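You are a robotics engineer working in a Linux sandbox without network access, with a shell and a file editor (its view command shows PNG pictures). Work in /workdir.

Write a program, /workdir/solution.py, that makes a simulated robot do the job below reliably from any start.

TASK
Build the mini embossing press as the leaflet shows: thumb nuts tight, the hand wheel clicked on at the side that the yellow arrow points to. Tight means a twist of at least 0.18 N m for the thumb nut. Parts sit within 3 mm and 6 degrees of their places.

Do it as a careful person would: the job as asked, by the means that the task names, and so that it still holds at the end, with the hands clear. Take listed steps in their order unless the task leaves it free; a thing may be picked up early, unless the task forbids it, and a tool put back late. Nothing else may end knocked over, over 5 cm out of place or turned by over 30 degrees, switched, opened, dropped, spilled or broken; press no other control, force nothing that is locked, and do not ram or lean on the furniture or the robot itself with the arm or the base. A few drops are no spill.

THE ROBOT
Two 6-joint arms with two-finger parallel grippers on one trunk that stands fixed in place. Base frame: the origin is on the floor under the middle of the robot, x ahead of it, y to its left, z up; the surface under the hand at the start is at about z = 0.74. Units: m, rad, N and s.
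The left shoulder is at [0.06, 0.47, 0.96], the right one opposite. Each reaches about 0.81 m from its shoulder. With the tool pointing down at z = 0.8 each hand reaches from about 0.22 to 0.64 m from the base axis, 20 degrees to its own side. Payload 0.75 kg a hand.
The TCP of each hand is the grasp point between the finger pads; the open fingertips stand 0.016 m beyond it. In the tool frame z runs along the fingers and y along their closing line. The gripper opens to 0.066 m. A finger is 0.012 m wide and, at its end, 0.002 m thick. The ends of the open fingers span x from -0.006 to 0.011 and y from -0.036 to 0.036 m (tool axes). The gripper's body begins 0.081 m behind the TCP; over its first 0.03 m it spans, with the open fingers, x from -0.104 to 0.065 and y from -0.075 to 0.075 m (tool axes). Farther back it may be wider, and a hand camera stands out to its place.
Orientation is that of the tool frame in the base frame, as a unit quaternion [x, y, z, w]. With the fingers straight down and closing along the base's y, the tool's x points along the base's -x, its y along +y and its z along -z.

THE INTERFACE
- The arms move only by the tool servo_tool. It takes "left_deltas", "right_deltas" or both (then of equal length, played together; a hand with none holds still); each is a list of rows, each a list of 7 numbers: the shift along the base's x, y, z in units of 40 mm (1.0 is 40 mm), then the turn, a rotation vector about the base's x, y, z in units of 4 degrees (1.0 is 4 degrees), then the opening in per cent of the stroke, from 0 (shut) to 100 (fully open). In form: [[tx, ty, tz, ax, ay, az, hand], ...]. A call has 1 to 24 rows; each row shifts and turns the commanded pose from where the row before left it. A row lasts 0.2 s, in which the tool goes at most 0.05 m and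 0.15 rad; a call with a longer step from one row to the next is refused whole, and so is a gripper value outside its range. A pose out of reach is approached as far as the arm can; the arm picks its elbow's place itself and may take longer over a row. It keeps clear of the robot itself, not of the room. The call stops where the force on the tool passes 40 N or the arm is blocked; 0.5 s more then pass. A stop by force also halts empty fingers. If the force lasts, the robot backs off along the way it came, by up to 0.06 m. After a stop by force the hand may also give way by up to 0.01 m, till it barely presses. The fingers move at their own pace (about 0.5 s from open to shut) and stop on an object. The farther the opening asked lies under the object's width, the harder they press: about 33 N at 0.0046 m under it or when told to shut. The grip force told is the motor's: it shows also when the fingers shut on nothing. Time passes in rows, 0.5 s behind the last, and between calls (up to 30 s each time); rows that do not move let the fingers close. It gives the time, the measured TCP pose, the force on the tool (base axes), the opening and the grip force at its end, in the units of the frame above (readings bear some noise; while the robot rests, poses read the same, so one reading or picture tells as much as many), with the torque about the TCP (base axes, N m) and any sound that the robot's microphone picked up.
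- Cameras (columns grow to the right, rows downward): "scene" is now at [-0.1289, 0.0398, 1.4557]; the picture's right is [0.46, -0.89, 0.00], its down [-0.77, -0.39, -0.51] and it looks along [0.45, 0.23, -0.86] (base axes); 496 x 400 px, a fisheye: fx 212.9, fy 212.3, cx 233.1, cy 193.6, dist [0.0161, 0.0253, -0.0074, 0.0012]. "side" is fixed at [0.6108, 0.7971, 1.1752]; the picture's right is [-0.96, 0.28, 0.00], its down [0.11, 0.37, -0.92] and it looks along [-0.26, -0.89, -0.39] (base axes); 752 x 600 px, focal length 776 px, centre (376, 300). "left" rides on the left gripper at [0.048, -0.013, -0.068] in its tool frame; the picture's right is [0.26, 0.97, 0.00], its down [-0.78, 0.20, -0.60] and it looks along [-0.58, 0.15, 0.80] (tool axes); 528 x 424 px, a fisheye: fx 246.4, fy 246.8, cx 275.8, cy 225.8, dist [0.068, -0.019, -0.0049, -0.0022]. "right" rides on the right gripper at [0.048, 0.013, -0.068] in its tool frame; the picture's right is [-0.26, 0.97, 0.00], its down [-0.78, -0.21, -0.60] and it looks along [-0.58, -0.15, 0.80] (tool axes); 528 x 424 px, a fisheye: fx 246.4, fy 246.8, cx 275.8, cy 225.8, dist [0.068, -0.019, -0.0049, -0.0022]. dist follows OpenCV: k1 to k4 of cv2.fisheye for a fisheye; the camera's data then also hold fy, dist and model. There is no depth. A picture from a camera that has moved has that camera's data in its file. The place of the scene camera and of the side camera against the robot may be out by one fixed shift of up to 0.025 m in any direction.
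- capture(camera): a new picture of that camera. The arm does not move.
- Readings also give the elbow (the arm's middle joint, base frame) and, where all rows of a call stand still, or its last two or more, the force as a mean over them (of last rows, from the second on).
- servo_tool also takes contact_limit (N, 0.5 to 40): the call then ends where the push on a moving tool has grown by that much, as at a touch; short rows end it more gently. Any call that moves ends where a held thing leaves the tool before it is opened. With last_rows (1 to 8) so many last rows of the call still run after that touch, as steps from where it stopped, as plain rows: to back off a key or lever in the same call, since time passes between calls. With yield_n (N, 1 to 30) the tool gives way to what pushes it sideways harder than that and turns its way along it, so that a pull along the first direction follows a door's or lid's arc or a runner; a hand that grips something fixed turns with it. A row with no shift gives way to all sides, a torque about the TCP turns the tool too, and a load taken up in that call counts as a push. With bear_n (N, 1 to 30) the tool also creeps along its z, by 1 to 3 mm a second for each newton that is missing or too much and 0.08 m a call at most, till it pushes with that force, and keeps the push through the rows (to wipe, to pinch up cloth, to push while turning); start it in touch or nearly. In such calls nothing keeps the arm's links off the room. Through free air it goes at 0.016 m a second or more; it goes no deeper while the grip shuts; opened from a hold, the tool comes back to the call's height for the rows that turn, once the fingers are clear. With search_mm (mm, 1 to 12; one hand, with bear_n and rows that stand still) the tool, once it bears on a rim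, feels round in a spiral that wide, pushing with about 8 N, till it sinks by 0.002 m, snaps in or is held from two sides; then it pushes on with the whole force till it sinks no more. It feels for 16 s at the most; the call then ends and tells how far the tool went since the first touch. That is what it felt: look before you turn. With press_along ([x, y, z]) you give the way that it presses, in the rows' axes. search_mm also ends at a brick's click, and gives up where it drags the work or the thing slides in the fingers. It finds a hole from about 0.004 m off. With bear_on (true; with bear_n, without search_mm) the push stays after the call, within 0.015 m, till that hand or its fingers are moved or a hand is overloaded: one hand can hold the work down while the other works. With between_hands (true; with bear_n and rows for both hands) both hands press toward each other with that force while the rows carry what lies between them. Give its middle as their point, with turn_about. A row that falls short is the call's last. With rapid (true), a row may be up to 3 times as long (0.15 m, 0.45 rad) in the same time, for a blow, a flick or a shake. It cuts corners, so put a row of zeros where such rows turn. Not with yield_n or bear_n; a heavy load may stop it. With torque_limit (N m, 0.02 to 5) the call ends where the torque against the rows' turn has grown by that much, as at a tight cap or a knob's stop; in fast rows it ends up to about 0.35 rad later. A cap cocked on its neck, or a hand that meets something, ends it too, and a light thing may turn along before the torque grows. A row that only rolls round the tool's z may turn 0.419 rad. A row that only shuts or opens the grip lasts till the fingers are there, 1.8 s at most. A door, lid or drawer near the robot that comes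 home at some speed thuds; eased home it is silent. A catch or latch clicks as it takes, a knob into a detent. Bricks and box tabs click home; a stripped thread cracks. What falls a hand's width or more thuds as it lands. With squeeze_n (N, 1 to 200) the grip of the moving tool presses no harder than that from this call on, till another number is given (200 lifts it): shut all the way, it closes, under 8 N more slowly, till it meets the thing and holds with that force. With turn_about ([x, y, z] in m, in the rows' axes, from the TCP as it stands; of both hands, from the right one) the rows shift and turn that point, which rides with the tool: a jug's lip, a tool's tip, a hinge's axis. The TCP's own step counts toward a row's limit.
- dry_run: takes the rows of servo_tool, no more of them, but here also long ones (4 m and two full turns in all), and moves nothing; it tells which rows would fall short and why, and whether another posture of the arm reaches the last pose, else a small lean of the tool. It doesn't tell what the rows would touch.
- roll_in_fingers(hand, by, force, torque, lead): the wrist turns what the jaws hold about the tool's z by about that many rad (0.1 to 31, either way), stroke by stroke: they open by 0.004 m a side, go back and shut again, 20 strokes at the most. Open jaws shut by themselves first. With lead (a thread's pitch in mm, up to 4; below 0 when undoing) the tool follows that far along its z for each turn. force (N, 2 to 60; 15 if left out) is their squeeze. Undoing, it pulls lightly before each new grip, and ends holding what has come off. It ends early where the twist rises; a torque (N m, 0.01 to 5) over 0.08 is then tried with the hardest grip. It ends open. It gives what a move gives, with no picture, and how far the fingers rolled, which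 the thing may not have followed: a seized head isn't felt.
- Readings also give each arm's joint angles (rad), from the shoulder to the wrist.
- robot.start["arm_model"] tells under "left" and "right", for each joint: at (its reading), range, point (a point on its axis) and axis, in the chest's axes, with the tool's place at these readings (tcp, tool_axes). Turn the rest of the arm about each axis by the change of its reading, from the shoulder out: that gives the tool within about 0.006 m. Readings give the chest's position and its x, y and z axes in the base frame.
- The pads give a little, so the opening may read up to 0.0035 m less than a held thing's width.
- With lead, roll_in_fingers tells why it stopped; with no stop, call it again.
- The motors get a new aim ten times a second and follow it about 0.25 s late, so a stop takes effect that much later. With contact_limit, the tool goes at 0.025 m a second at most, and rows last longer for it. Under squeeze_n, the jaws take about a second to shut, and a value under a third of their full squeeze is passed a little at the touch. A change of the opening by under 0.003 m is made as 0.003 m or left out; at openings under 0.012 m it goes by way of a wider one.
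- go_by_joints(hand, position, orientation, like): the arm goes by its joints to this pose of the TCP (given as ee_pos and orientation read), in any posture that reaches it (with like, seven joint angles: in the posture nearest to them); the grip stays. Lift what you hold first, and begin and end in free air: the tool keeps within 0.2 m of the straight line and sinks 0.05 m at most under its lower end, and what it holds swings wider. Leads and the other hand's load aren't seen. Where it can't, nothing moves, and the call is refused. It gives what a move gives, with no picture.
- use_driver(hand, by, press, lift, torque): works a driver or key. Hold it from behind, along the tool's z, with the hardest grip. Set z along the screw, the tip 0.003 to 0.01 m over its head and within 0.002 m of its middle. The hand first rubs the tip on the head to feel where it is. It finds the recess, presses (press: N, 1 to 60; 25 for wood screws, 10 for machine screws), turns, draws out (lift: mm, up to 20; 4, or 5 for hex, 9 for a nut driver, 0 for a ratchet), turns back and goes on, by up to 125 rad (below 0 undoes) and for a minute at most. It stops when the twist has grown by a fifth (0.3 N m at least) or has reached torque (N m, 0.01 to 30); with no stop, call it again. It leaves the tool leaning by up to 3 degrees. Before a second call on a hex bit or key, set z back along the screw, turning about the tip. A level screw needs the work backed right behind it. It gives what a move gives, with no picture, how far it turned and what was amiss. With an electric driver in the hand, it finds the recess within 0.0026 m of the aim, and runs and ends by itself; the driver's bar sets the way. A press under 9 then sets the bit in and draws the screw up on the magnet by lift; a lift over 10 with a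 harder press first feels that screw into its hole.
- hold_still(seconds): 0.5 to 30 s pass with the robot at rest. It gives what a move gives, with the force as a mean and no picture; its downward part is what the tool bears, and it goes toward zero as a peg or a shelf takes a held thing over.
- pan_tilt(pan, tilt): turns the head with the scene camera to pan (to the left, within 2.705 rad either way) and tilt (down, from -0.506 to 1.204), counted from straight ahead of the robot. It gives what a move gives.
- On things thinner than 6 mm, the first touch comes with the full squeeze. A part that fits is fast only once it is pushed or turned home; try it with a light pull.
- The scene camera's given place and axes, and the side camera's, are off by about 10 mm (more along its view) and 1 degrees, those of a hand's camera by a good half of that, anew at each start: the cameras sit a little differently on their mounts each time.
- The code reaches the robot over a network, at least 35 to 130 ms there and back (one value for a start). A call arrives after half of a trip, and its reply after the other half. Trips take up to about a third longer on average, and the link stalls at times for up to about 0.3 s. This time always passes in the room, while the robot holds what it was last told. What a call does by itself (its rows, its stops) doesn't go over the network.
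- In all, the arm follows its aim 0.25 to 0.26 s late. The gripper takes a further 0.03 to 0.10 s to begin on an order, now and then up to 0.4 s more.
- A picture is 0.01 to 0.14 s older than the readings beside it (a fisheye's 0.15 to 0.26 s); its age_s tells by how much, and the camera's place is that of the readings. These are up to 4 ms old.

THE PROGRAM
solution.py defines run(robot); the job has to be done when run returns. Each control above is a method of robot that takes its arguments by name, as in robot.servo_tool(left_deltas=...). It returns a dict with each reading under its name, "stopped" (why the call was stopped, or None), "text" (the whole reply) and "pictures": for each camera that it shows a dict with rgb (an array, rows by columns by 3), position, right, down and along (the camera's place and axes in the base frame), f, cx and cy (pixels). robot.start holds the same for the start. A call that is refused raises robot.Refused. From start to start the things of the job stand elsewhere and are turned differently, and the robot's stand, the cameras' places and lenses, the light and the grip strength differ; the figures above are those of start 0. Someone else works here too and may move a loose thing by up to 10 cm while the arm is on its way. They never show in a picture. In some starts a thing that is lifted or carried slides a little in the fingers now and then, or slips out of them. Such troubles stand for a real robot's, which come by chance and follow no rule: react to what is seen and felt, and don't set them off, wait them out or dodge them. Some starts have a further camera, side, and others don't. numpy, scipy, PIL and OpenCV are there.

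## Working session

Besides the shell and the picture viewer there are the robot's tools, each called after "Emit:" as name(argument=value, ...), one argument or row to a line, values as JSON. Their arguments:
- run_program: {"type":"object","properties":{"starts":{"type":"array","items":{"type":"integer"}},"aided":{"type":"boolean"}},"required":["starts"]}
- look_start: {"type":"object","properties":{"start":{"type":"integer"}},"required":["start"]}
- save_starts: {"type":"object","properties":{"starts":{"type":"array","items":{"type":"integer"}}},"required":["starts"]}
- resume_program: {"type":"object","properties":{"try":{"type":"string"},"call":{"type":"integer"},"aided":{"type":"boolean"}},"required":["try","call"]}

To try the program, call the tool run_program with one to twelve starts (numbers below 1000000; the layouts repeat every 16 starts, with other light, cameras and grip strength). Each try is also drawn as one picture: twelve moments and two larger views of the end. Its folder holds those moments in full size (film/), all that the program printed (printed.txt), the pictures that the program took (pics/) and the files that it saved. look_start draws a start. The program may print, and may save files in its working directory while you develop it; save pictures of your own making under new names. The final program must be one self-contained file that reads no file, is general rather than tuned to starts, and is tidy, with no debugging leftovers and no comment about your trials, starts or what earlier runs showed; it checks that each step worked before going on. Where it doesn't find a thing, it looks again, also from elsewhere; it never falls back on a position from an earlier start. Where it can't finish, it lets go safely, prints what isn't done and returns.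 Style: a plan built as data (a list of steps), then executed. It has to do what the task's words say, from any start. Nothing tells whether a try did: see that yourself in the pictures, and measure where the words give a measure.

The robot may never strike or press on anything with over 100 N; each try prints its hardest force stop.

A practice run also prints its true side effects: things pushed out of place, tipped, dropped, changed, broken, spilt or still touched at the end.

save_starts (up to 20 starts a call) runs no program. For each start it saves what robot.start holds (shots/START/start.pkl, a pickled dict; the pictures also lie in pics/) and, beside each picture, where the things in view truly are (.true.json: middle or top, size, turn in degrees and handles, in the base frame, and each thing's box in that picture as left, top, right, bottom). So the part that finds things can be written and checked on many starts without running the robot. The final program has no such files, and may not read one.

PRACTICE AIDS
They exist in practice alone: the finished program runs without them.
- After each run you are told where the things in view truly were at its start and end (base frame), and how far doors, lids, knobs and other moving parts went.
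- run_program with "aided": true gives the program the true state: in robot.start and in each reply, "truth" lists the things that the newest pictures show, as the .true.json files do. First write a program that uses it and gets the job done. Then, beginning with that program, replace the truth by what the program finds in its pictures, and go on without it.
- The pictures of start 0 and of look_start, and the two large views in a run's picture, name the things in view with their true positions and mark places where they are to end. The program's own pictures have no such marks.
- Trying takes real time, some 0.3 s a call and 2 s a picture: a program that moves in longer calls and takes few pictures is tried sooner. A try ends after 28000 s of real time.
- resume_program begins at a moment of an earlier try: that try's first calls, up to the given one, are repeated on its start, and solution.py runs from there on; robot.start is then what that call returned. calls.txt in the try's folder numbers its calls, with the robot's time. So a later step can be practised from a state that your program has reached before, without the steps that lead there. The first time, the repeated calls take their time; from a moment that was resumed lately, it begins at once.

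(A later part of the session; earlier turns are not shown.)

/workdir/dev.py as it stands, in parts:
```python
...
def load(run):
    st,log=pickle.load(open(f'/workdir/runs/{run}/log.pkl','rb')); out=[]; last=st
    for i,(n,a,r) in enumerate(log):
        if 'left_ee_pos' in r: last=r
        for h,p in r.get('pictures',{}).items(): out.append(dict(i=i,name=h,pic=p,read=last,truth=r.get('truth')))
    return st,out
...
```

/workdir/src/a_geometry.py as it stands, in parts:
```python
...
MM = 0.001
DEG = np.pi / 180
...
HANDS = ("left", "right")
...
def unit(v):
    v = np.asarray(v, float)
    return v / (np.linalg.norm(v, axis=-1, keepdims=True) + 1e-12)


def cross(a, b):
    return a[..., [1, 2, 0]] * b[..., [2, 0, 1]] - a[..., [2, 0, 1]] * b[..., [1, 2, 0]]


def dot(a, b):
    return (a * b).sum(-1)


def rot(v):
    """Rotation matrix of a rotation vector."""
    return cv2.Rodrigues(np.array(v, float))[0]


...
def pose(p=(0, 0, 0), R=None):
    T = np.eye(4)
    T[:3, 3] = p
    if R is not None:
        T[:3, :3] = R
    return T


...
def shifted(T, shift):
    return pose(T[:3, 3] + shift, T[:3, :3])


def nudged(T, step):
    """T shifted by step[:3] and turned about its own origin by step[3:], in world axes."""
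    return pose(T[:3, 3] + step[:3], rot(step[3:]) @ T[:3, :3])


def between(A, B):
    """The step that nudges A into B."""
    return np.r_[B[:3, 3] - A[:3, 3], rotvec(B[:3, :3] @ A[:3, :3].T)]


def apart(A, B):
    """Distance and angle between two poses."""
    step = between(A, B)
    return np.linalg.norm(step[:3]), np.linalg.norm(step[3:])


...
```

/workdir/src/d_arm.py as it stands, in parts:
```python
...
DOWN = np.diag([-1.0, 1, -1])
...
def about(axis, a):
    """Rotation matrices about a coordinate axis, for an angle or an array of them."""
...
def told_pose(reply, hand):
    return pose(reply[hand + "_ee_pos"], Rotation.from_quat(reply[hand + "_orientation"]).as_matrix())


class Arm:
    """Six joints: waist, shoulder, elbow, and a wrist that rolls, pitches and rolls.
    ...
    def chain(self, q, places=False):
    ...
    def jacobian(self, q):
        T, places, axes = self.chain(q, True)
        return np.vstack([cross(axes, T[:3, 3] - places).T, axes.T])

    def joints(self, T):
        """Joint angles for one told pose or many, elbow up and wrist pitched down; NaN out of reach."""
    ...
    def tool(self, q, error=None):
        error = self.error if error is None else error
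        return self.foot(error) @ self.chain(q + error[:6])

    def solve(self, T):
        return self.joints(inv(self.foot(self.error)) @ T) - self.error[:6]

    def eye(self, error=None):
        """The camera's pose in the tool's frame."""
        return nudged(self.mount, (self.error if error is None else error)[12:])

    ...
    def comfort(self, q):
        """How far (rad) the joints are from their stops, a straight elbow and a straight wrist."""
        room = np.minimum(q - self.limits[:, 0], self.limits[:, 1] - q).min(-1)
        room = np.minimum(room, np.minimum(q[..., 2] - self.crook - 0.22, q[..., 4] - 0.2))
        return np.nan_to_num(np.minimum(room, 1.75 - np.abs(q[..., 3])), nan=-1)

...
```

```bash
cd /workdir; cat > t7.py <<'E'
from dev import *
from scipy.optimize import minimize_scalar
np.set_printoptions(precision=1)
def data(run,h):
    st,log=pickle.load(open(f'runs/{run}/log.pkl','rb')); a=Arm(st,h); cmd=told_pose(st,h); Q=[a.joints(cmd)]; out=[]
    for n,k,r in log:
        for row in k.get(h+'_deltas',[]): cmd=nudged(cmd,np.r_[np.array(row[:3])*0.04,np.array(row[3:6])*4*DEG]); Q.append(a.joints(cmd))
        out.append((len(Q)-1,a.joints(told_pose(r,h)),k.get('seconds',0),len(k.get(h+'_deltas',[]))))
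    return a,np.array(Q),out[2:]
def play(x,w):
    s=np.zeros(len(x))
    for i in range(1,len(x)): s[i]=np.clip(s[i-1]+x[i]-x[i-1],-w,w)
    return s
for run in ('008_start10','008_start3','008_start5','008_start11'):
  for h in HANDS:
    a,Q,out=data(run,h); idx=np.array([o[0] for o in out]); q=np.array([o[1] for o in out]); lag=Q[idx]-q; held=np.array([o[2]>0 for o in out]); W=[];RS=[];CO=[];HH=[]
    F=np.c_[np.ones(len(q)),q[:,0]-.7,q[:,1]-.3,q[:,2]-1.6,q[:,3],q[:,4]-1,q[:,5]-.5]
    for j in range(6):
        def f(w,full=False):
            s=play(Q[:,j],w)[idx]; A=np.c_[F,s*held]; x=np.linalg.lstsq(A,lag[:,j]-s,rcond=None)[0]; r=np.std(A@x-lag[:,j]+s)
            return (r,x) if full else r
        w=minimize_scalar(f,bounds=(0,0.025),method='bounded').x; r,x=f(w,True); W.append(w); RS.append(r); CO.append(x)
    print(run,h,'w',np.array(W)*1000,'res',np.array(RS)*1000,'creep',np.array(CO)[:,-1]*np.array(W)*1000)
    if run in('008_start10','008_start5'): print(np.array(CO)[:,:-1]*1000)
E
python t7.py
```

```text
008_start10 left w [ 2.5 16.6  5.6  2.6  4.6  2.9] res [1.8 3.  4.9 3.6 5.3 5.1] creep [-0.1 -1.6  0.2 -0.1 -1.1  0.4]
[[ -1.9  -3.3   6.9   4.1  -8.4  -2.2  -7.1]
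 [ -2.9  -0.2   3.7  24.3  -1.9   4.1   1.4]
 [ -7.9   1.1 -66.4 -37.8  -6.2  -0.3  -7.8]
 [  4.8   1.1 -18.  -12.9  19.1   1.1  20.4]
 [  3.3  -4.4  45.2  22.5   2.   -4.6   8.2]
 [ -6.7  -2.3  17.4   9.3 -27.4 -10.3 -17.3]]
008_start10 right w [ 1.7 15.1  6.8  4.   6.1  1.5] res [2.2 2.8 4.4 4.7 4.4 5.1] creep [ 0.2 -1.3 -0.7 -1.1 -3.  -0.3]
[[  1.4  -0.3  -4.4  -1.   -4.4  -2.4  -5.4]
 [ -1.8  -5.3  24.1  38.1  -1.8   5.8   7.5]
 [  2.1   0.6 -65.6 -41.7  -7.4   8.1 -12.8]
 [ -9.9   1.9   6.8   5.4  24.3  26.4  15.8]
 [ -8.8   5.2  33.3  12.8   6.2 -17.9  17.7]
 [  5.9 -11.7  -6.9  -2.8 -41.1 -32.7 -13.8]]
008_start3 left w [ 2.5 16.6  5.2  3.3  3.7  2.8] res [1.8 3.5 5.9 5.  5.2 5.4] creep [-0.6 -1.6  0.4 -0.9 -1.8 -0.1]
008_start3 right w [ 2.  14.3  7.6  4.1  4.4  1.6] res [2.1 3.  5.4 4.3 4.8 4.9] creep [ 0.2 -1.6 -0.5 -1.  -3.1  1. ]
008_start5 left w [ 3.1 14.9  5.6  2.8  2.6  2.7] res [2.3 3.2 5.2 3.6 4.9 5. ] creep [-0.7 -1.2 -0.2 -0.3 -1.4 -1.3]
[[ -0.7  -2.9   9.3   5.3  -7.9  -2.9  -7.1]
 [ -4.6  -1.1  -6.2  18.1  -1.3   5.4   2. ]
 [ -4.1   5.2 -44.9 -22.1  -5.9   3.6  -7.4]
 [  3.1  -2.6 -10.2  -9.8  16.8   1.9  20.9]
 [  0.6  -8.2  31.4  15.   -2.9  -6.1   7.1]
 [ -3.1  -5.4  18.5   8.4 -29.5 -13.5 -17.5]]
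008_start5 right w [ 2.4 15.   7.2  4.   4.7  2.5] res [2.5 3.5 6.2 4.8 5.5 5.6] creep [-0.4 -1.1  0.2 -1.8 -2.1 -0. ]
[[  4.5  -5.1  -8.1  -1.7  -4.1  -0.7  -5.3]
 [  0.6 -12.2  22.9  36.1  -3.1   6.6  10.3]
 [ -3.4  10.9 -69.6 -40.9  -5.   -1.1 -18.5]
 [-12.2  13.6  12.3  11.6  24.2  27.9  13.5]
 [ -6.8  -5.4  36.   13.5   1.8  -8.3  23.3]
 [ 10.7 -12.8 -17.5 -11.  -34.4 -36.  -13. ]]
008_start11 left w [ 2.8 15.   5.4  2.4  5.2  2.5] res [1.9 3.3 5.3 4.9 4.8 5.3] creep [-0.5 -2.1 -1.4 -1.8 -2.4  0.5]
008_start11 right w [ 3.1 14.5  5.9  3.8  3.6  3. ] res [1.9 3.2 4.5 4.  4.7 4.5] creep [ 0.  -1.1 -0.6 -0.9 -1.4 -0.2]
```

```bash
cd /workdir; cat > t8.py <<'E'
from dev import *
np.set_printoptions(precision=1)
def data(run,h,mode):
    st,log=pickle.load(open(f'runs/{run}/log.pkl','rb')); a=Arm(st,h); cmd=told_pose(st,h); Q=[a.joints(cmd)]; out=[]
    for n,k,r in log:
        c0=cmd; tot=np.zeros(6)
        for row in k.get(h+'_deltas',[]):
            s=np.r_[np.array(row[:3])*0.04,np.array(row[3:6])*4*DEG]; tot+=s
            if mode==0: cmd=nudged(cmd,s)
            if mode==1: cmd=nudged(c0,tot)
            if mode==2: cmd=pose(cmd[:3,3]+s[:3],Rotation.from_euler('xyz',s[3:]).as_matrix()@cmd[:3,:3])
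            Q.append(a.joints(cmd))
        out.append((len(Q)-1,a.joints(told_pose(r,h)),k.get('seconds',0),len(k.get(h+'_deltas',[]))))
    return a,np.array(Q),out[2:]
def play(x,w):
    s=np.zeros(x.shape)
    for i in range(1,len(x)): s[i]=np.clip(s[i-1]+x[i]-x[i-1],-w,w)
    return s
w=np.array([2.5,15,6,3,4,2.5])*1e-3
for mode in (0,1,2):
  for h in HANDS:
    a,Q,out=data('008_start10',h,mode); idx=np.array([o[0] for o in out]); q=np.array([o[1] for o in out]); S=play(Q,w)[idx]
    E=np.array([between(a.chain(qq),a.chain(qc-s)) for qq,qc,s in zip(q,Q[idx],S)])
    print(mode,h,E.mean(0)*1000,E.std(0)*1000)
    if mode==0 and h=='right':
        for o,e,qq in zip(out,E,q):
            if o[2]==1: R=about(2,qq[0]*a.sense); print('   ',e[:3]@R*1000,e[3:]@R*1000,np.round(qq,2).tolist())
E
python t8.py
```

```text
0 left [  1.4  -1.    5.3  -2.9 -10.7  -2.3] [1.  1.  3.5 7.5 9.  4.2]
0 right [  1.8   0.    1.6  -2.4 -19.2  -3.2] [ 1.   0.8  4.   5.4 12.   4.4]
    [ 1.3 -1.6 -5.2] [-14.2   5.3  -8.3] [0.48, -0.04, 2.14, -0.3, 0.87, 0.53]
    [ 1.3 -0.9  5.9] [-9.5 -8.8 -6.2] [0.51, 0.56, 1.37, -0.01, 0.78, 0.46]
    [ 1.3 -0.2 -3. ] [ 1.4 -3.7 -0.3] [0.62, 0.17, 1.73, -0.07, 1.16, 1.05]
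    [ 1.  -1.3  4. ] [-17.9 -18.7  -7.8] [0.7, 0.56, 1.18, -0.21, 1.32, 0.12]
    [ 1.8 -0.7 -0.8] [-11.6  -7.7  -7. ] [0.62, 0.29, 1.7, -0.37, 0.99, 0.35]
    [ 0.7 -0.5  4.7] [ -7.5 -10.3  -1.1] [0.64, 0.42, 1.4, 0.06, 0.99, 0.63]
    [ 0.7 -1.3 -6.6] [-0.9  7.4 -3.3] [0.64, -0.11, 2.21, -0.17, 0.93, 0.99]
    [ 0.5 -1.1  5.7] [ -2.  -13.3  -3.5] [0.75, 0.49, 1.25, -0.35, 1.04, 1.09]
    [-0.3  0.2 -3.8] [0.9 7.6 7.3] [0.69, 0.19, 1.88, 0.34, 1.08, 0.68]
    [ 1.8 -0.6  4.4] [-13.2 -23.5  -3.1] [0.58, 0.54, 1.27, 0.11, 1.16, -0.07]
    [ 1.5 -0.6 -3.6] [-25.5 -12.1   0.2] [0.43, 0.15, 1.9, 0.02, 1.07, -0.29]
    [ 2.4 -1.   4.2] [-16.1 -27.3  -3.4] [0.53, 0.57, 1.28, 0.24, 1.1, -0.47]
    [ 0.4 -1.1 -2.4] [-15.2 -18.9   3.4] [0.46, 0.62, 1.15, -0.11, 1.39, -0.5]
    [ 1.2 -2.3  5.9] [-12.8 -18.7  -1.3] [0.52, 0.73, 0.87, 0.0, 1.35, 0.06]
    [ 0.4 -1.  -3.6] [-12.6 -11.8  -3.1] [0.42, 0.08, 1.78, 0.16, 1.21, -0.11]
    [ 2.5 -1.6  5.1] [-19.8 -23.8  -8.7] [0.64, 0.53, 1.31, -0.11, 0.92, -0.28]
    [ 3.5 -1.1  5.1] [-20.  -34.7  -3.6] [0.51, 0.52, 1.35, 0.1, 1.16, -0.74]
    [ 1.7 -0.4  5.8] [-13.  -29.9  -1.9] [0.46, 0.64, 1.05, 0.27, 1.29, -0.84]
    [ 1.7 -0.5 -3. ] [-18.4 -24.   -3.6] [0.46, 0.21, 1.87, 0.27, 1.11, -0.99]
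    [ 1.4 -1.   5.7] [-19.7 -34.9  -6.3] [0.44, 0.55, 1.13, 0.33, 1.21, -0.79]
    [ 2.6 -1.1  2.2] [-16.5 -22.1  -8.8] [0.32, 0.4, 1.6, -0.03, 0.77, -0.4]
    [ 0.8 -2.2  5.9] [-11.7 -20.5  -8.8] [0.59, 0.46, 1.33, -0.12, 0.94, 0.11]
    [ 0.7 -0.7 -2.2] [ 0.9  0.9 -6.5] [0.46, 0.16, 1.75, -0.26, 0.93, 0.97]
    [ 2.1 -2.8  5.4] [-11.3 -14.7  -8.4] [0.62, 0.42, 1.49, -0.13, 0.84, 0.55]
    [ 1.  -0.3 -1.1] [-18.   -6.1  -4.7] [0.5, 0.13, 1.82, 0.08, 0.75, 0.02]
    [3.3 0.9 5.2] [ -9.3 -13.5   4.2] [0.47, 0.55, 1.41, 0.4, 0.86, 0.3]
1 left [  1.4  -0.9   5.1 -55.  -53.4  -7.3] [ 1.   1.   3.5 22.2 34.3 14.8]
1 right [  1.8   0.    1.5 -13.3 -36.9  -4.9] [ 1.   0.8  4.  14.  25.2 11.6]
2 left [  1.4  -1.    5.3   5.5 -24.8 -11.3] [ 1.   1.   3.5  7.4 10.1  7.4]
2 right [  1.9  -0.    1.6  10.4 -29.7   3. ] [ 1.1  0.7  4.  10.1 12.9  4.5]
```

```bash
cd /workdir; cat > t8.py <<'E'
from dev import *
from scipy.optimize import least_squares
np.set_printoptions(precision=1)
def play(x,w):
    s=np.zeros(x.shape)
    for i in range(1,len(x)): s[i]=np.clip(s[i-1]+x[i]-x[i-1],-w,w)
    return s
for run in ('008_start10','008_start3','008_start5'):
 for h in HANDS:
    st,log=pickle.load(open(f'runs/{run}/log.pkl','rb')); a=Arm(st,h); cmd=told_pose(st,h); C=[cmd]; idx=[]; q=[]; held=[]
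    for n,k,r in log:
        for row in k.get(h+'_deltas',[]): cmd=nudged(cmd,np.r_[np.array(row[:3])*0.04,np.array(row[3:6])*4*DEG]); C.append(cmd)
        idx.append(len(C)-1); q.append(a.joints(told_pose(r,h))); held.append(k.get('seconds',0)>0)
    C=np.array(C); idx=np.array(idx[2:]); q=np.array(q[2:]); held=np.array(held[2:])
    G=[]
    for qq in q:
        T,P,Ax=a.chain(qq,True); hand=P[3]+T[:3,2]*0.1
        G.append([dot(cross(p-P,-Z),Ax)*m for p,m in ((hand,np.ones(6)),(P[3],np.array([1,1,1,0,0,0])),(P[2],np.array([1,1,0,0,0,0])))])
    G=np.array(G)
    def res(x):
        D=C.copy(); D[:,:3,3]+=x[:3]; D[:,:3,:3]=D[:,:3,:3]@rot(x[3:6]); Q=a.joints(D); S=play(Q,x[6:12])[idx]
        sag=G[:,0]*x[12:18]; sag[:,1]+=G[:,1,1]*x[18]+G[:,2,1]*x[19]; sag[:,2]+=G[:,1,2]*x[20]
        return (Q[idx]-S*(1-x[21]*held[:,None])+sag-q)
    x=least_squares(lambda x:np.r_[res(x).ravel(),x[12:21]*0.01],np.r_[np.zeros(6),np.array([2.5,15,6,3,4,2.5])*1e-3,np.zeros(10)],x_scale=0.01).x
    print(run,h,'aim0',(told_pose(st,h)[:3,3]+x[:3])*1000,x[:6]*1000,'w',x[6:12]*1000,'\n   sag',x[12:21]*1000,'creep',x[21].round(2),'res',res(x).std(0)*1000)
E
python t8.py
```

```text
008_start10 left aim0 [ 393.5  321.2 1035.8] [  0.7  -0.2   7.2   5.7 -17.9  -2.1] w [ 2.3 15.2  5.2  2.9  4.3  3. ] 
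   sag [  0.  -12.   40.2  74.3 -24.8  -0.   45.   32.1 -16.4] creep 0.07 res [1.7 2.2 4.  3.  3.8 3.9]
008_start10 right aim0 [343.  -82.  999.3] [  0.3   1.2  10.1 -15.7 -10.7   0. ] w [ 1.9 14.1  5.8  2.6  4.1  2. ] 
   sag [ 0.  26.5 33.8 78.5 -4.5  0.   6.6 21.4 -9.8] creep 0.09 res [1.7 2.5 4.  3.1 3.5 3.2]
008_start3 left aim0 [ 333.1  116.  1017.6] [  0.3  -0.6   9.1  16.1 -12.9  -1.5] w [ 2.  15.   4.8  2.5  3.   2.7] 
   sag [  0.   34.8  -1.4  79.3   5.1   0.  -18.5  61.4  30.1] creep 0.07 res [1.6 2.6 5.2 3.2 4.4 3.3]
008_start3 right aim0 [ 333.2 -116.7 1023.1] [  1.    1.    8.1 -15.7 -10.7   0.5] w [ 2.1 13.6  6.6  2.5  2.7  2.5] 
   sag [  0.   23.2  32.8  63.7   0.5  -0.  -10.   56.1   0.7] creep 0.09 res [1.9 3.  4.8 3.3 4.2 4.2]
008_start5 left aim0 [ 382.6  318.4 1002.7] [  0.8   0.    6.9   5.8 -16.7   1.2] w [ 2.8 13.6  5.6  3.   1.9  2.3] 
   sag [-0.  29.5 12.2 36.6 23.3  0.  -1.7 46.   5.6] creep 0.07 res [2.3 2.8 4.9 3.3 4.2 3.9]
008_start5 right aim0 [ 282.8  -55.  1070.9] [ -0.1  -0.1   9.3 -18.5  -9.7   0.7] w [ 2.3 14.   6.2  2.3  3.2  2.6] 
   sag [ -0.   27.3 -23.3  92.9  62.9   0.    1.   32.9  48.9] creep 0.07 res [2.1 3.4 5.3 2.9 4.1 3.9]
```

```bash
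cd /workdir; cat > src/e_hand.py <<'E'
# ---------------------------------------------------------------- driving one arm

DEAD_BAND = np.array([2.0, 14.0, 5.5, 2.5, 3.5, 2.5]) * 1e-3
STIFFNESS = np.array([45.0, 265, 227, 10, 37, 10])
SAG = 0.045
OPEN = 66 * MM
ROW_SHIFT, ROW_TURN = 0.045, 0.14


class Hand(Arm):
    """An arm with its gripper, and what has been asked of them.

    `q` is where the joints are and `want` where they should be. The motors are sent to `aim`,
    which leads `want` by the sag and by `slack`, the part of the friction's dead band taken up."""

    def __init__(self, start, name):
        super().__init__(start, name)
        self.name = name
        self.read(start)
        self.want = self.q
        self.slack = np.zeros(6)
        self.aim = self.q - self.sag(self.q)
        self.opening = OPEN
        self.part = None
        self.grasp = None

    def read(self, reply):
        self.q = self.joints(told_pose(reply, self.name))
        self.gap = reply[self.name + "_finger_gap"]
        self.twist = np.array(reply[self.name + "_moment"])

    @property
    def T(self):
        return self.tool(self.q)

    def sag(self, q):
        reach = np.linalg.norm((self.chain(q)[:3, 3] - self.shoulder)[:2])
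        return np.array([0, SAG * reach, 0, 0, 0, 0])

    def rows_to(self, aim):
        """Rows that take the command to these joint angles."""
        step = between(self.chain(self.aim), self.chain(aim))
        self.aim = aim
        count = int(max(np.linalg.norm(step[:3]) / ROW_SHIFT, np.linalg.norm(step[3:]) / ROW_TURN)) + 1
        row = np.r_[step[:3] / 0.04, step[3:] / (4 * DEG)] / count
        return [row.tolist() + [float(100 * np.clip(self.opening / OPEN, 0, 1))]] * count

    def rows(self, path):
        """Rows that lead the joints along the path, crossing the dead band where a joint turns back."""
        rows = []
        for q in path:
            step = q - self.want
            slack = np.where(np.abs(step) > 2e-4, np.sign(step) * DEAD_BAND, self.slack)
            rows += self.rows_to(self.aim + step + slack - self.slack - self.sag(q) + self.sag(self.want))
            self.want, self.slack = q, slack
        return rows

    def easing(self):
        """Rows that take all strain off the joints without moving them."""
        aim = self.aim + self.q - self.want - self.slack
        self.want, self.slack = self.q, np.zeros(6)
        return self.rows_to(aim)

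    def forget_aim(self):
        """After a stop the robot commands the pose that it has."""
        self.want, self.slack, self.aim = self.q, np.zeros(6), self.q

    def give(self, q, force, torque=(0, 0, 0)):
        """How far the joints must be asked beyond q for the tool to push and twist that hard."""
        return self.jacobian(q).T @ np.r_[force, torque] / STIFFNESS

    def trim(self, miss, lever, tolerance):
        """The joint step that best makes up for a small miss of the point at `lever` from the TCP.
        A joint that would have to turn back is used only if that is worth its uncertain dead band."""
        J = self.jacobian(self.q + self.error[:6])
        J[:3] += cross(J[3:].T, lever).T
        J, miss = J / tolerance[:, None], miss / tolerance
        best, least = np.zeros(6), miss @ miss
        for used in itertools.product((0, 1), repeat=5):
            K = J * np.r_[1, used]
            step = np.linalg.solve(K.T @ K + np.eye(6) / 0.03 ** 2, K.T @ miss)
            doubt = (0.15 * np.abs(np.sign(step) * DEAD_BAND - self.slack) + 3e-4) * (step != 0)
            cost = ((J @ step - miss) ** 2).sum() + ((J * doubt) ** 2).sum()
            if cost < least:
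                best, least = step, cost
        return best

    def swing(self, start, end, shift=0.032, turn=0.115):
        """A path from one posture to another, straight in joint space."""
        marks = [self.chain(start + (end - start) * t) for t in np.linspace(0, 1, 7)]
        moves = np.array([apart(a, b) for a, b in zip(marks, marks[1:])])
        count = int((moves / [shift, turn]).max() * 6) + 1
        return [start + (end - start) * t for t in np.arange(1, count + 1) / count]

    def line(self, start, end, shift=0.008, turn=0.06):
        """A path of the true tool from one pose to another, straight in space."""
        step = between(start, end)
        count = int(max(np.linalg.norm(step[:3]) / shift, np.linalg.norm(step[3:]) / turn)) + 1
        return list(self.solve(np.array([nudged(start, step * t) for t in np.arange(1, count + 1) / count])))

    def leaning(self, place, heading, tilt):
        """The pose at this place whose camera looks along `heading` and whose fingers lean away from the shoulder."""
        out = unit((place - self.shoulder) * [1, 1, 0])
        return pose(place, rot(cross(out, Z) * tilt) @ about(2, heading) @ DOWN)
E
cat > x2.py <<'E'
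import pickle, time
SURVEY = ((0.30, 0.33, 0.93, 0, 0), (0.40, 0.26, 0.92, 60, 0), (0.49, 0.36, 0.93, 0, 12), (0.53, 0.30, 0.92, -80, 25), (0.53, 0.15, 0.93, 15, 18),
          (0.37, 0.15, 0.915, -30, 38), (0.29, 0.18, 0.93, -95, 0), (0.30, 0.11, 0.92, 10, 10))
def run(robot):
    st=robot.start; log=[]; H={h:Hand(st,h) for h in HANDS}
    def call(n,**k):
        r=getattr(robot,n)(**k); log.append((n,k,r))
        if 'left_ee_pos' in r:
            for h in H.values(): h.read(r)
            if r['stopped'] or 'reach' in r['text']: print(r['text'])
        return r
    def play(rows,still=0):
        n=max(map(len,rows.values()))+still
        for h in rows: rows[h]=rows[h]+[[0]*6+rows[h][-1][6:]]*(n-len(rows[h]))
        for i in range(0,n,24): call('servo_tool',**{h+'_deltas':r[i:i+24] for h,r in rows.items()})
    for x,y,z,heading,tilt in SURVEY:
        goal={}
        for h,s in zip(H.values(),(1,-1)):
            goal[h.name]=h.solve(h.leaning(np.array([x,y*s,z]),heading*s*DEG,tilt*DEG)); assert h.comfort(goal[h.name])>0
        play({h.name:h.rows(h.swing(h.q,goal[h.name])) for h in H.values()},3)
        print(*[np.round(between(h.T,h.tool(goal[h.name]))*1000,1) for h in H.values()])
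        for h in H.values(): h.want=h.q
        for h in HANDS: call('capture',camera=h)
    tol=np.r_[0.25*MM,0.25*MM,1.5*MM,[0.3*DEG]*3]; rng=np.random.default_rng(0)
    G={h.name:h.leaning(np.array([0.48,0.12*s,0.93]),0,0.3) for h,s in zip(H.values(),(1,-1))}
    play({h.name:h.rows(h.swing(h.q,h.solve(G[h.name]))) for h in H.values()},1)
    for n in range(4):
        for i in range(4):
            rows={}; E=[]
            for h in H.values():
                h.want=h.q; e=between(h.T,G[h.name]); rows[h.name]=h.rows([h.q+h.trim(e,np.zeros(3),tol)]); E.append(np.round(e*1000,1))
            print(n,i,*E); play(rows,1)
        G={h:shifted(T,np.r_[rng.normal(0,1.5,2),-1]*MM) for h,T in G.items()}
    pickle.dump((st,log),open('log.pkl','wb'))
E
cat src/a_geometry.py src/c_vision.py src/d_arm.py src/e_hand.py x2.py > solution.py; python - <<'E'
from dev import *
st=pickle.load(open('shots/0/start.pkl','rb')); exec(open('x2.py').read()); h=Hand(st,'left')
for x,y,z,heading,tilt in SURVEY: q=h.solve(h.leaning(np.array([x,y,z]),heading*DEG,tilt*DEG)); print(q,h.comfort(q))
E
```

```text
[ 0.53 -0.16  2.2  -0.    1.1   0.53] 0.9001529499521574
[ 0.55  0.22  1.76 -0.    1.16  1.6 ] 0.9604708585704833
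[ 0.25  0.22  1.74 -0.    0.97  0.25] 0.7718696365578481
[ 0.35  0.3   1.72 -0.    0.69 -1.05] 0.49126260430565366
[ 0.6   0.57  1.2  -0.    1.06  0.86] 0.6473628088702674
[0.8  0.08 2.14 0.   0.26 0.28] 0.05655132328060347
[ 0.9   0.12  1.86 -0.    1.16 -0.76] 0.9560836681354676
[0.98 0.22 1.77 0.   0.97 1.16] 0.7744305999137782
```

```bash
cd /workdir; ls; ls src; wc -l src/*.py; cat src/a_geometry.py src/b_shapes.py
```

```text
bundle.py
cal0.py
cal10.pkl
crop.py
dev.py
grid0.py
kin0.py
lag.pkl
lib0.py
mont.py
pics
plot.py
runs
shots
solution.py
src
start0
t1.py
t2.py
t3.py
t4.py
t5.py
t6.py
t7.py
t8.py
v
vis0.py
x1.py
x2.py
a_geometry.py
b_shapes.py
c_vision.py
d_arm.py
e_hand.py
  226 src/a_geometry.py
  116 src/b_shapes.py
  289 src/c_vision.py
  125 src/d_arm.py
  104 src/e_hand.py
  860 total
import itertools

import cv2
import numpy as np
from scipy.spatial.transform import Rotation

MM = 0.001
DEG = np.pi / 180
X, Y, Z = np.eye(3)
HANDS = ("left", "right")
BOARD_TOP = 0.749
TABLE_TOP = 0.740
GRID = 20 * MM


# ---------------------------------------------------------------- rigid motions

def unit(v):
    v = np.asarray(v, float)
    return v / (np.linalg.norm(v, axis=-1, keepdims=True) + 1e-12)


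def cross(a, b):
    return a[..., [1, 2, 0]] * b[..., [2, 0, 1]] - a[..., [2, 0, 1]] * b[..., [1, 2, 0]]


def dot(a, b):
    return (a * b).sum(-1)


def rot(v):
    """Rotation matrix of a rotation vector."""
    return cv2.Rodrigues(np.array(v, float))[0]


def rotvec(R):
    return Rotation.from_matrix(R).as_rotvec()


def pose(p=(0, 0, 0), R=None):
    T = np.eye(4)
    T[:3, 3] = p
    if R is not None:
        T[:3, :3] = R
    return T


def inv(T):
    return pose(-T[:3, 3] @ T[:3, :3], T[:3, :3].T)


def apply(T, points):
    return points @ T[:3, :3].T + T[:3, 3]


def shifted(T, shift):
    return pose(T[:3, 3] + shift, T[:3, :3])


def nudged(T, step):
    """T shifted by step[:3] and turned about its own origin by step[3:], in world axes."""
    return pose(T[:3, 3] + step[:3], rot(step[3:]) @ T[:3, :3])


def between(A, B):
    """The step that nudges A into B."""
    return np.r_[B[:3, 3] - A[:3, 3], rotvec(B[:3, :3] @ A[:3, :3].T)]


def apart(A, B):
    """Distance and angle between two poses."""
    step = between(A, B)
    return np.linalg.norm(step[:3]), np.linalg.norm(step[3:])


def angle(a, b):
    return np.arccos(np.clip(dot(unit(a), unit(b)), -1, 1))


def turn_to(a, b):
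    """The smallest rotation that takes direction a to direction b."""
    axis = cross(unit(a), unit(b))
    if np.linalg.norm(axis) < 1e-9:
        axis = cross(unit(a), np.eye(3)[np.argmin(np.abs(a))])
    return rot(unit(axis) * angle(a, b))


def sigmas(shift, turn):
    """Information matrix of a pose known to `shift` metres and `turn` radians."""
    return np.diag(1 / np.r_[np.ones(3) * shift, np.ones(3) * turn] ** 2)


# ---------------------------------------------------------------- shapes

OUTER, ROUND, MARK, BLIND = range(4)
PLANES = 14


class Shape:
    """A rigid body, described in millimetres: sampled edges to look for in pictures,
    and convex solids that hide and bump into other things.

    An edge sample has a point on the axis of its fillet, a tangent, the normals of
    the two faces that meet there, the fillet's radius and the colour it belongs to."""

    def __init__(self, colour, spacing=2.5):
        self.colour, self.spacing = colour, spacing
        self.samples, self.solids = [], []

    def line(self, a, b, n1, n2, radius=0.0, kind=OUTER, colour=None):
        a, b, n1, n2 = (np.array(v, float) for v in (a, b, n1, n2))
        length = np.linalg.norm(b - a)
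        count = max(1, int(length / self.spacing + 0.377))
        inset = (n1 + n2) * radius / (1 + dot(n1, n2)) if kind == OUTER else 0
        for t in (np.arange(count) + 0.5) / count:
            self.samples.append([*(a + (b - a) * t - inset), *unit(b - a), *n1, *n2, radius,
                                 length / count, kind, COLOURS.index(colour or self.colour)])

    def solid(self, normals, offsets, centre, reach):
        pad = PLANES - len(offsets)
        self.solids.append((np.pad(np.array(normals, float), ((0, pad), (0, 0)), "edge"),
                            np.pad(np.array(offsets, float), (0, pad), "edge"), centre, reach))

    def block(self, low, high):
        low, high = np.array(low, float), np.array(high, float)
        self.solid(np.r_[np.eye(3), -np.eye(3)], np.r_[high, -low], (low + high) / 2,
                   np.linalg.norm(high - low) / 2)

    def prism(self, corners, axis, low, high, radius=0.0, kind=OUTER):
        """Edges of an extruded outline, given anticlockwise about the axis."""
        up, u, v = np.roll(np.eye(3), -axis, 0)
        points = [a * u + b * v for a, b in corners]
        ahead = points[1:] + points[:1]
        faces = [unit(cross(b - a, up)) for a, b in zip(points, ahead)]
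        for a, b, face, before in zip(points, ahead, faces, faces[-1:] + faces[:-1]):
            trim = unit(b - a) * min(radius, np.linalg.norm(b - a) / 4)
            self.line(a + trim + up * low, b - trim + up * low, face, -up, radius, kind)
            self.line(a + trim + up * high, b - trim + up * high, face, up, radius, kind)
            if dot(face, before) < 0.5:
                convex = dot(cross(before, face), up) > 0
                self.line(a + up * (low + radius), a + up * (high - radius), before, face,
                          radius * convex, kind)

    def box(self, low, high, radius=0.0, kind=OUTER):
        (x0, y0, z0), (x1, y1, z1) = low, high
        self.prism([(x0, y0), (x1, y0), (x1, y1), (x0, y1)], 2, z0, z1, radius, kind)
        self.block(low, high)

    def circle(self, centre, up, size, radius=0.0, kind=OUTER, colour=None):
        """The rim of a round face that looks along `up`, or a ring marked on that face."""
        centre, up = np.array(centre, float), np.array(up, float)
        u = unit(cross(up, np.eye(3)[np.argmin(np.abs(up))]))
        v = cross(up, u)
        count = max(12, int(2 * np.pi * size / self.spacing + 0.377))
        for a in np.arange(count) * 2 * np.pi / count:
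            out = u * np.cos(a) + v * np.sin(a)
            half = cross(up, out) * np.pi * size / count
            point = centre + out * size
            self.line(point - half, point + half, up if kind == MARK else out, up, radius, kind, colour)

    def rod(self, a, b, size, radius=0.0, ends=(True, True), colour=None):
        a, b = np.array(a, float), np.array(b, float)
        up = unit(b - a)
        for side in (X, -X):
            self.line(a + up * radius, b - up * radius, side, side, size, ROUND, colour)
        for centre, face, wanted in zip((a, b), (-up, up), ends):
            if wanted:
                self.circle(centre, face, size, radius, OUTER, colour)
        u = unit(cross(up, np.eye(3)[np.argmin(np.abs(up))]))
        sides = [rot(up * k * np.pi / 6) @ u for k in range(12)]
        self.solid(sides + [up, -up], [dot(n, a) + size * 0.97 for n in sides] + [dot(up, b), -dot(up, a)],
                   (a + b) / 2, np.hypot(size, np.linalg.norm(b - a) / 2))

    def done(self):
        s = np.array(self.samples)
        self.point, self.tangent, self.n1, self.n2 = s[:, :3] * MM, s[:, 3:6], s[:, 6:9], s[:, 9:12]
        self.radius, self.length = s[:, 12] * MM, s[:, 13] * MM
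        self.kind, self.paint = s[:, 14].astype(int), s[:, 15].astype(int)
        normals, offsets, centres, reaches = (np.array(v) for v in zip(*self.solids))
        self.convex = Solids(normals, offsets * MM, centres * MM, reaches * MM)
        hard = self.kind != MARK
        self.hull, self.girth = self.point[hard], self.radius[hard]
        low, high = (self.hull - self.girth[:, None] * (self.kind[hard] != ROUND)[:, None]).min(0), \
            (self.hull + self.girth[:, None] * (self.kind[hard] != ROUND)[:, None]).max(0)
        self.middle = (low + high) / 2
        self.reach = (np.linalg.norm(self.hull - self.middle, axis=1) + self.girth).max()
        return self


class Solids:
    """A set of convex solids, each a list of planes with a sphere round it."""

    def __init__(self, normals, offsets, centres, reaches):
        self.normals, self.offsets, self.centres, self.reaches = normals, offsets, centres, reaches

    def moved(self, T, grow=0.0):
        normals = self.normals @ T[:3, :3].T
        return Solids(normals, self.offsets + normals @ T[:3, 3] + grow,
                      apply(T, self.centres), self.reaches + 2 * grow)

    @staticmethod
    def joined(sets):
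        return Solids(*(np.concatenate([getattr(s, field) for s in sets])
                        for field in ("normals", "offsets", "centres", "reaches")))

    def hit(self, eye, points):
        """For the ray from eye to each point, the share of its length at which it first meets a solid."""
        rays, to = points - eye, self.centres - eye
        along = unit(rays) @ to.T
        i, j = np.nonzero((dot(to, to) - along ** 2 < self.reaches ** 2) & (along > -self.reaches))
        slope = np.einsum("pkd,pd->pk", self.normals[j], rays[i])
        slope[np.abs(slope) < 1e-12] = 1e-12
        t = (self.offsets - self.normals @ eye)[j] / slope
        enter = np.where(slope < 0, t, 0).max(1, initial=0)
        leave = np.where(slope > 0, t, np.inf).min(1, initial=np.inf)
        first = np.full(len(points), np.inf)
        np.minimum.at(first, i, np.where(enter < leave, enter, np.inf))
        return first

    def distance(self, points, girth, limit):
        """The least distance from the points (balls of that girth) to the solids, at most limit."""
        girth = np.broadcast_to(girth, len(points))
        gap2 = dot(points, points)[:, None] - 2 * points @ self.centres.T + dot(self.centres, self.centres)
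        i, j = np.nonzero(gap2 < (self.reaches + limit + girth[:, None]) ** 2)
        outside = np.einsum("pkd,pd->pk", self.normals[j], points[i]) - self.offsets[j]
        return (outside.max(1, initial=-1) - girth[i]).min(initial=limit)
COLOURS = ("teal", "cream", "brass", "pink", "black", "steel", "yellow", "wood", "board", "table", "wall", "paper")
D = dict(bx=86, by=68, bt=14, bc=9, br=1.5, sx=28, sy=48, sh=97, sr=3, tip=2.5, tr=2.3, p1=36, p2=66, pr=3, ph=14,
 ax=-62, ay0=-34, ay1=-46, ay2=-60, aw=4, ah=10,
 fx=37, fy=9, fz=78, fs=6.5, fb=18, fr=1, fh=4, fhx=28,
 kx=5.8, ky=9.7, kz=12.5, kfx=10.5, kfy=12, kf0=-12.5, kf1=8, kr=0.6,
 ex=29, ey=26, ez=35, er=2, eh=4.2, ehx=15,
 rr=16, rl=35, rc=7.5, rcl=38, rs=5.5, rsl=56, rf=0.7,
 tr_=16, tl=35, tc=7.5, tcl=38, ts=5.5, tsl=56, tsl2=66, te=4, tel=77, tf=0.7,
 gx=37, gy=58, gt=8, gr=1.2, gc=4, gh=3.8, ghx=28, ghy=48, gax=6, gay=15, gaz=24, gar=2, gtx=5, gty=7, gtc=48, gtz=-20,
 nr=12.8, nz=7.5, nh=3.2, nf=0.5,
 wr=25, wh=9, whl=8, wl=28, wb=4.2, wc=12, wf=0.5)


def rounded(x, y, r):
    """Outline of a rectangle with round corners."""
    return [(sx * (x - r) + r * np.cos(a), sy * (y - r) + r * np.sin(a))
            for k, (sx, sy) in enumerate(((1, 1), (-1, 1), (-1, -1), (1, -1)))
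            for a in (k + np.linspace(0, 1, 5)) * np.pi / 2]


def base_shape(d):
    s = Shape("teal", 4)
    s.prism(rounded(d['bx'], d['by'], d['bc']), 2, -d['bt'], 0, d['br'])
    s.block((-d['bx'] + 1, -d['by'] + 1, -d['bt']), (d['bx'] - 1, d['by'] - 1, 0))
    for i, j in itertools.product((-1, 1), repeat=2):
        x, y = i * d['sx'], j * d['sy']
        s.rod((x, y, 0), (x, y, d['sh'] - d['tip']), d['sr'], 0, (True, False), "steel")
        s.rod((x, y, d['sh'] - d['tip']), (x, y, d['sh']), d['tr'], 0.3, (False, True), "steel")
    for x in (-d['p2'], -d['p1'], d['p1'], d['p2']):
        s.rod((x, 0, 0), (x, 0, d['ph']), d['pr'], 0.4, colour="steel")
    arrow = [(d['aw'], d['ay0']), (d['aw'], d['ay1']), (d['ah'], d['ay1']), (0, d['ay2']), (-d['ah'], d['ay1']), (-d['aw'], d['ay1']), (-d['aw'], d['ay0'])]
    for a, b in zip(arrow, arrow[1:] + arrow[:1]):
        s.line((a[0] + d['ax'], a[1], 0), (b[0] + d['ax'], b[1], 0), Z, Z, 0, MARK, "yellow")
    return s.done()


def frame_shape(d):
    s = Shape("teal", 3)
    x, y, z, w, b = d['fx'], d['fy'], d['fz'], d['fs'], d['fb']
    s.prism([(0, -x), (z, -x), (z, -w), (b, -w), (b, w), (z, w), (z, x), (0, x)], 1, -y, y, d['fr'])
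    s.block((-x, -y, 0), (-w, y, z))
    s.block((w, -y, 0), (x, y, z))
    s.block((-w, -y, 0), (w, y, b))
    for side in (-1, 1):
        s.circle((side * d['fhx'], 0, z), Z, d['fh'], kind=MARK)
        s.circle((side * d['fhx'], 0, 0), -Z, d['fh'], kind=MARK)
    return s.done()


def block_shape(d):
    s = Shape("brass", 1.8)
    s.box((-d['kx'], -d['ky'], -d['kz']), (d['kx'], d['ky'], d['kz']), d['kr'])
    s.box((-d['kfx'], d['ky'], d['kf0']), (d['kfx'], d['kfy'], d['kf1']), d['kr'])
    s.box((-d['kfx'], -d['kfy'], d['kf0']), (d['kfx'], -d['ky'], d['kf1']), d['kr'])
    return s.done()


def bed_shape(d):
    s = Shape("cream", 3)
    s.box((-d['ex'], -d['ey'], 0), (d['ex'], d['ey'], d['ez']), d['er'])
    for side in (-1, 1):
        s.circle((side * d['ehx'], 0, d['ez']), Z, d['eh'], kind=MARK)
        s.circle((side * d['ehx'], 0, 0), -Z, d['eh'], kind=MARK)
    return s.done()


def rubber_shape(d):
    s = Shape("black")
    s.rod(-Y * d['rl'], Y * d['rl'], d['rr'], d['rf'])
    for side in (Y, -Y):
        s.rod(side * d['rl'], side * d['rcl'], d['rc'], 0.3, (False, True), "steel")
        s.rod(side * d['rcl'], side * d['rsl'], d['rs'], 0.4, (False, True), "steel")
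    return s.done()


def steel_shape(d):
    s = Shape("steel")
    s.rod(-Y * d['tl'], Y * d['tl'], d['tr_'], d['tf'])
    for side, end in ((Y, d['tsl']), (-Y, d['tsl2'])):
        s.rod(side * d['tl'], side * d['tcl'], d['tc'], 0.3, (False, True))
        s.rod(side * d['tcl'], side * end, d['ts'], 0.4, (False, True))
    s.rod(-Y * d['tsl2'], -Y * d['tel'], d['te'], 0.5, (False, True))
    return s.done()


def bridge_shape(d):
    s = Shape("cream", 3)
    s.prism(rounded(d['gx'], d['gy'], d['gc']), 2, 0, d['gt'], d['gr'])
    s.block((-d['gx'], -d['gy'], 0), (d['gx'], d['gy'], d['gt']))
    s.box((-d['gax'], -d['gay'], d['gt'] - 3), (d['gax'], d['gay'], d['gaz']), d['gar'])
    for j in (-1, 1):
        s.box((-d['gtx'], j * d['gtc'] - d['gty'], d['gtz']), (d['gtx'], j * d['gtc'] + d['gty'], 2), 0.7)
        for i in (-1, 1):
            s.circle((i * d['ghx'], j * d['ghy'], d['gt']), Z, d['gh'], kind=MARK)
            s.circle((i * d['ghx'], j * d['ghy'], 0), -Z, d['gh'], kind=MARK)
    return s.done()


def nut_shape(d):
    s = Shape("pink", 2)
    s.rod(-Z * d['nz'], Z * d['nz'], d['nr'], d['nf'])
    for side in (Z, -Z):
        s.circle(side * d['nz'], side, d['nh'], kind=MARK)
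    return s.done()


def wheel_shape(d):
    s = Shape("pink")
    s.rod(-Y * d['wl'], -Y * d['whl'], d['wr'], d['wf'])
    s.rod(-Y * d['whl'], 0 * Y, d['wh'], d['wf'], (False, True))
    s.circle(0 * Y, Y, d['wb'], kind=MARK)
    s.circle(-Y * d['wl'], -Y, d['wc'], kind=MARK)
    return s.done()


MAKERS = dict(base=base_shape, frame=frame_shape, block=block_shape, bed=bed_shape, rubber=rubber_shape, steel=steel_shape, bridge=bridge_shape, nut=nut_shape, wheel=wheel_shape)
```

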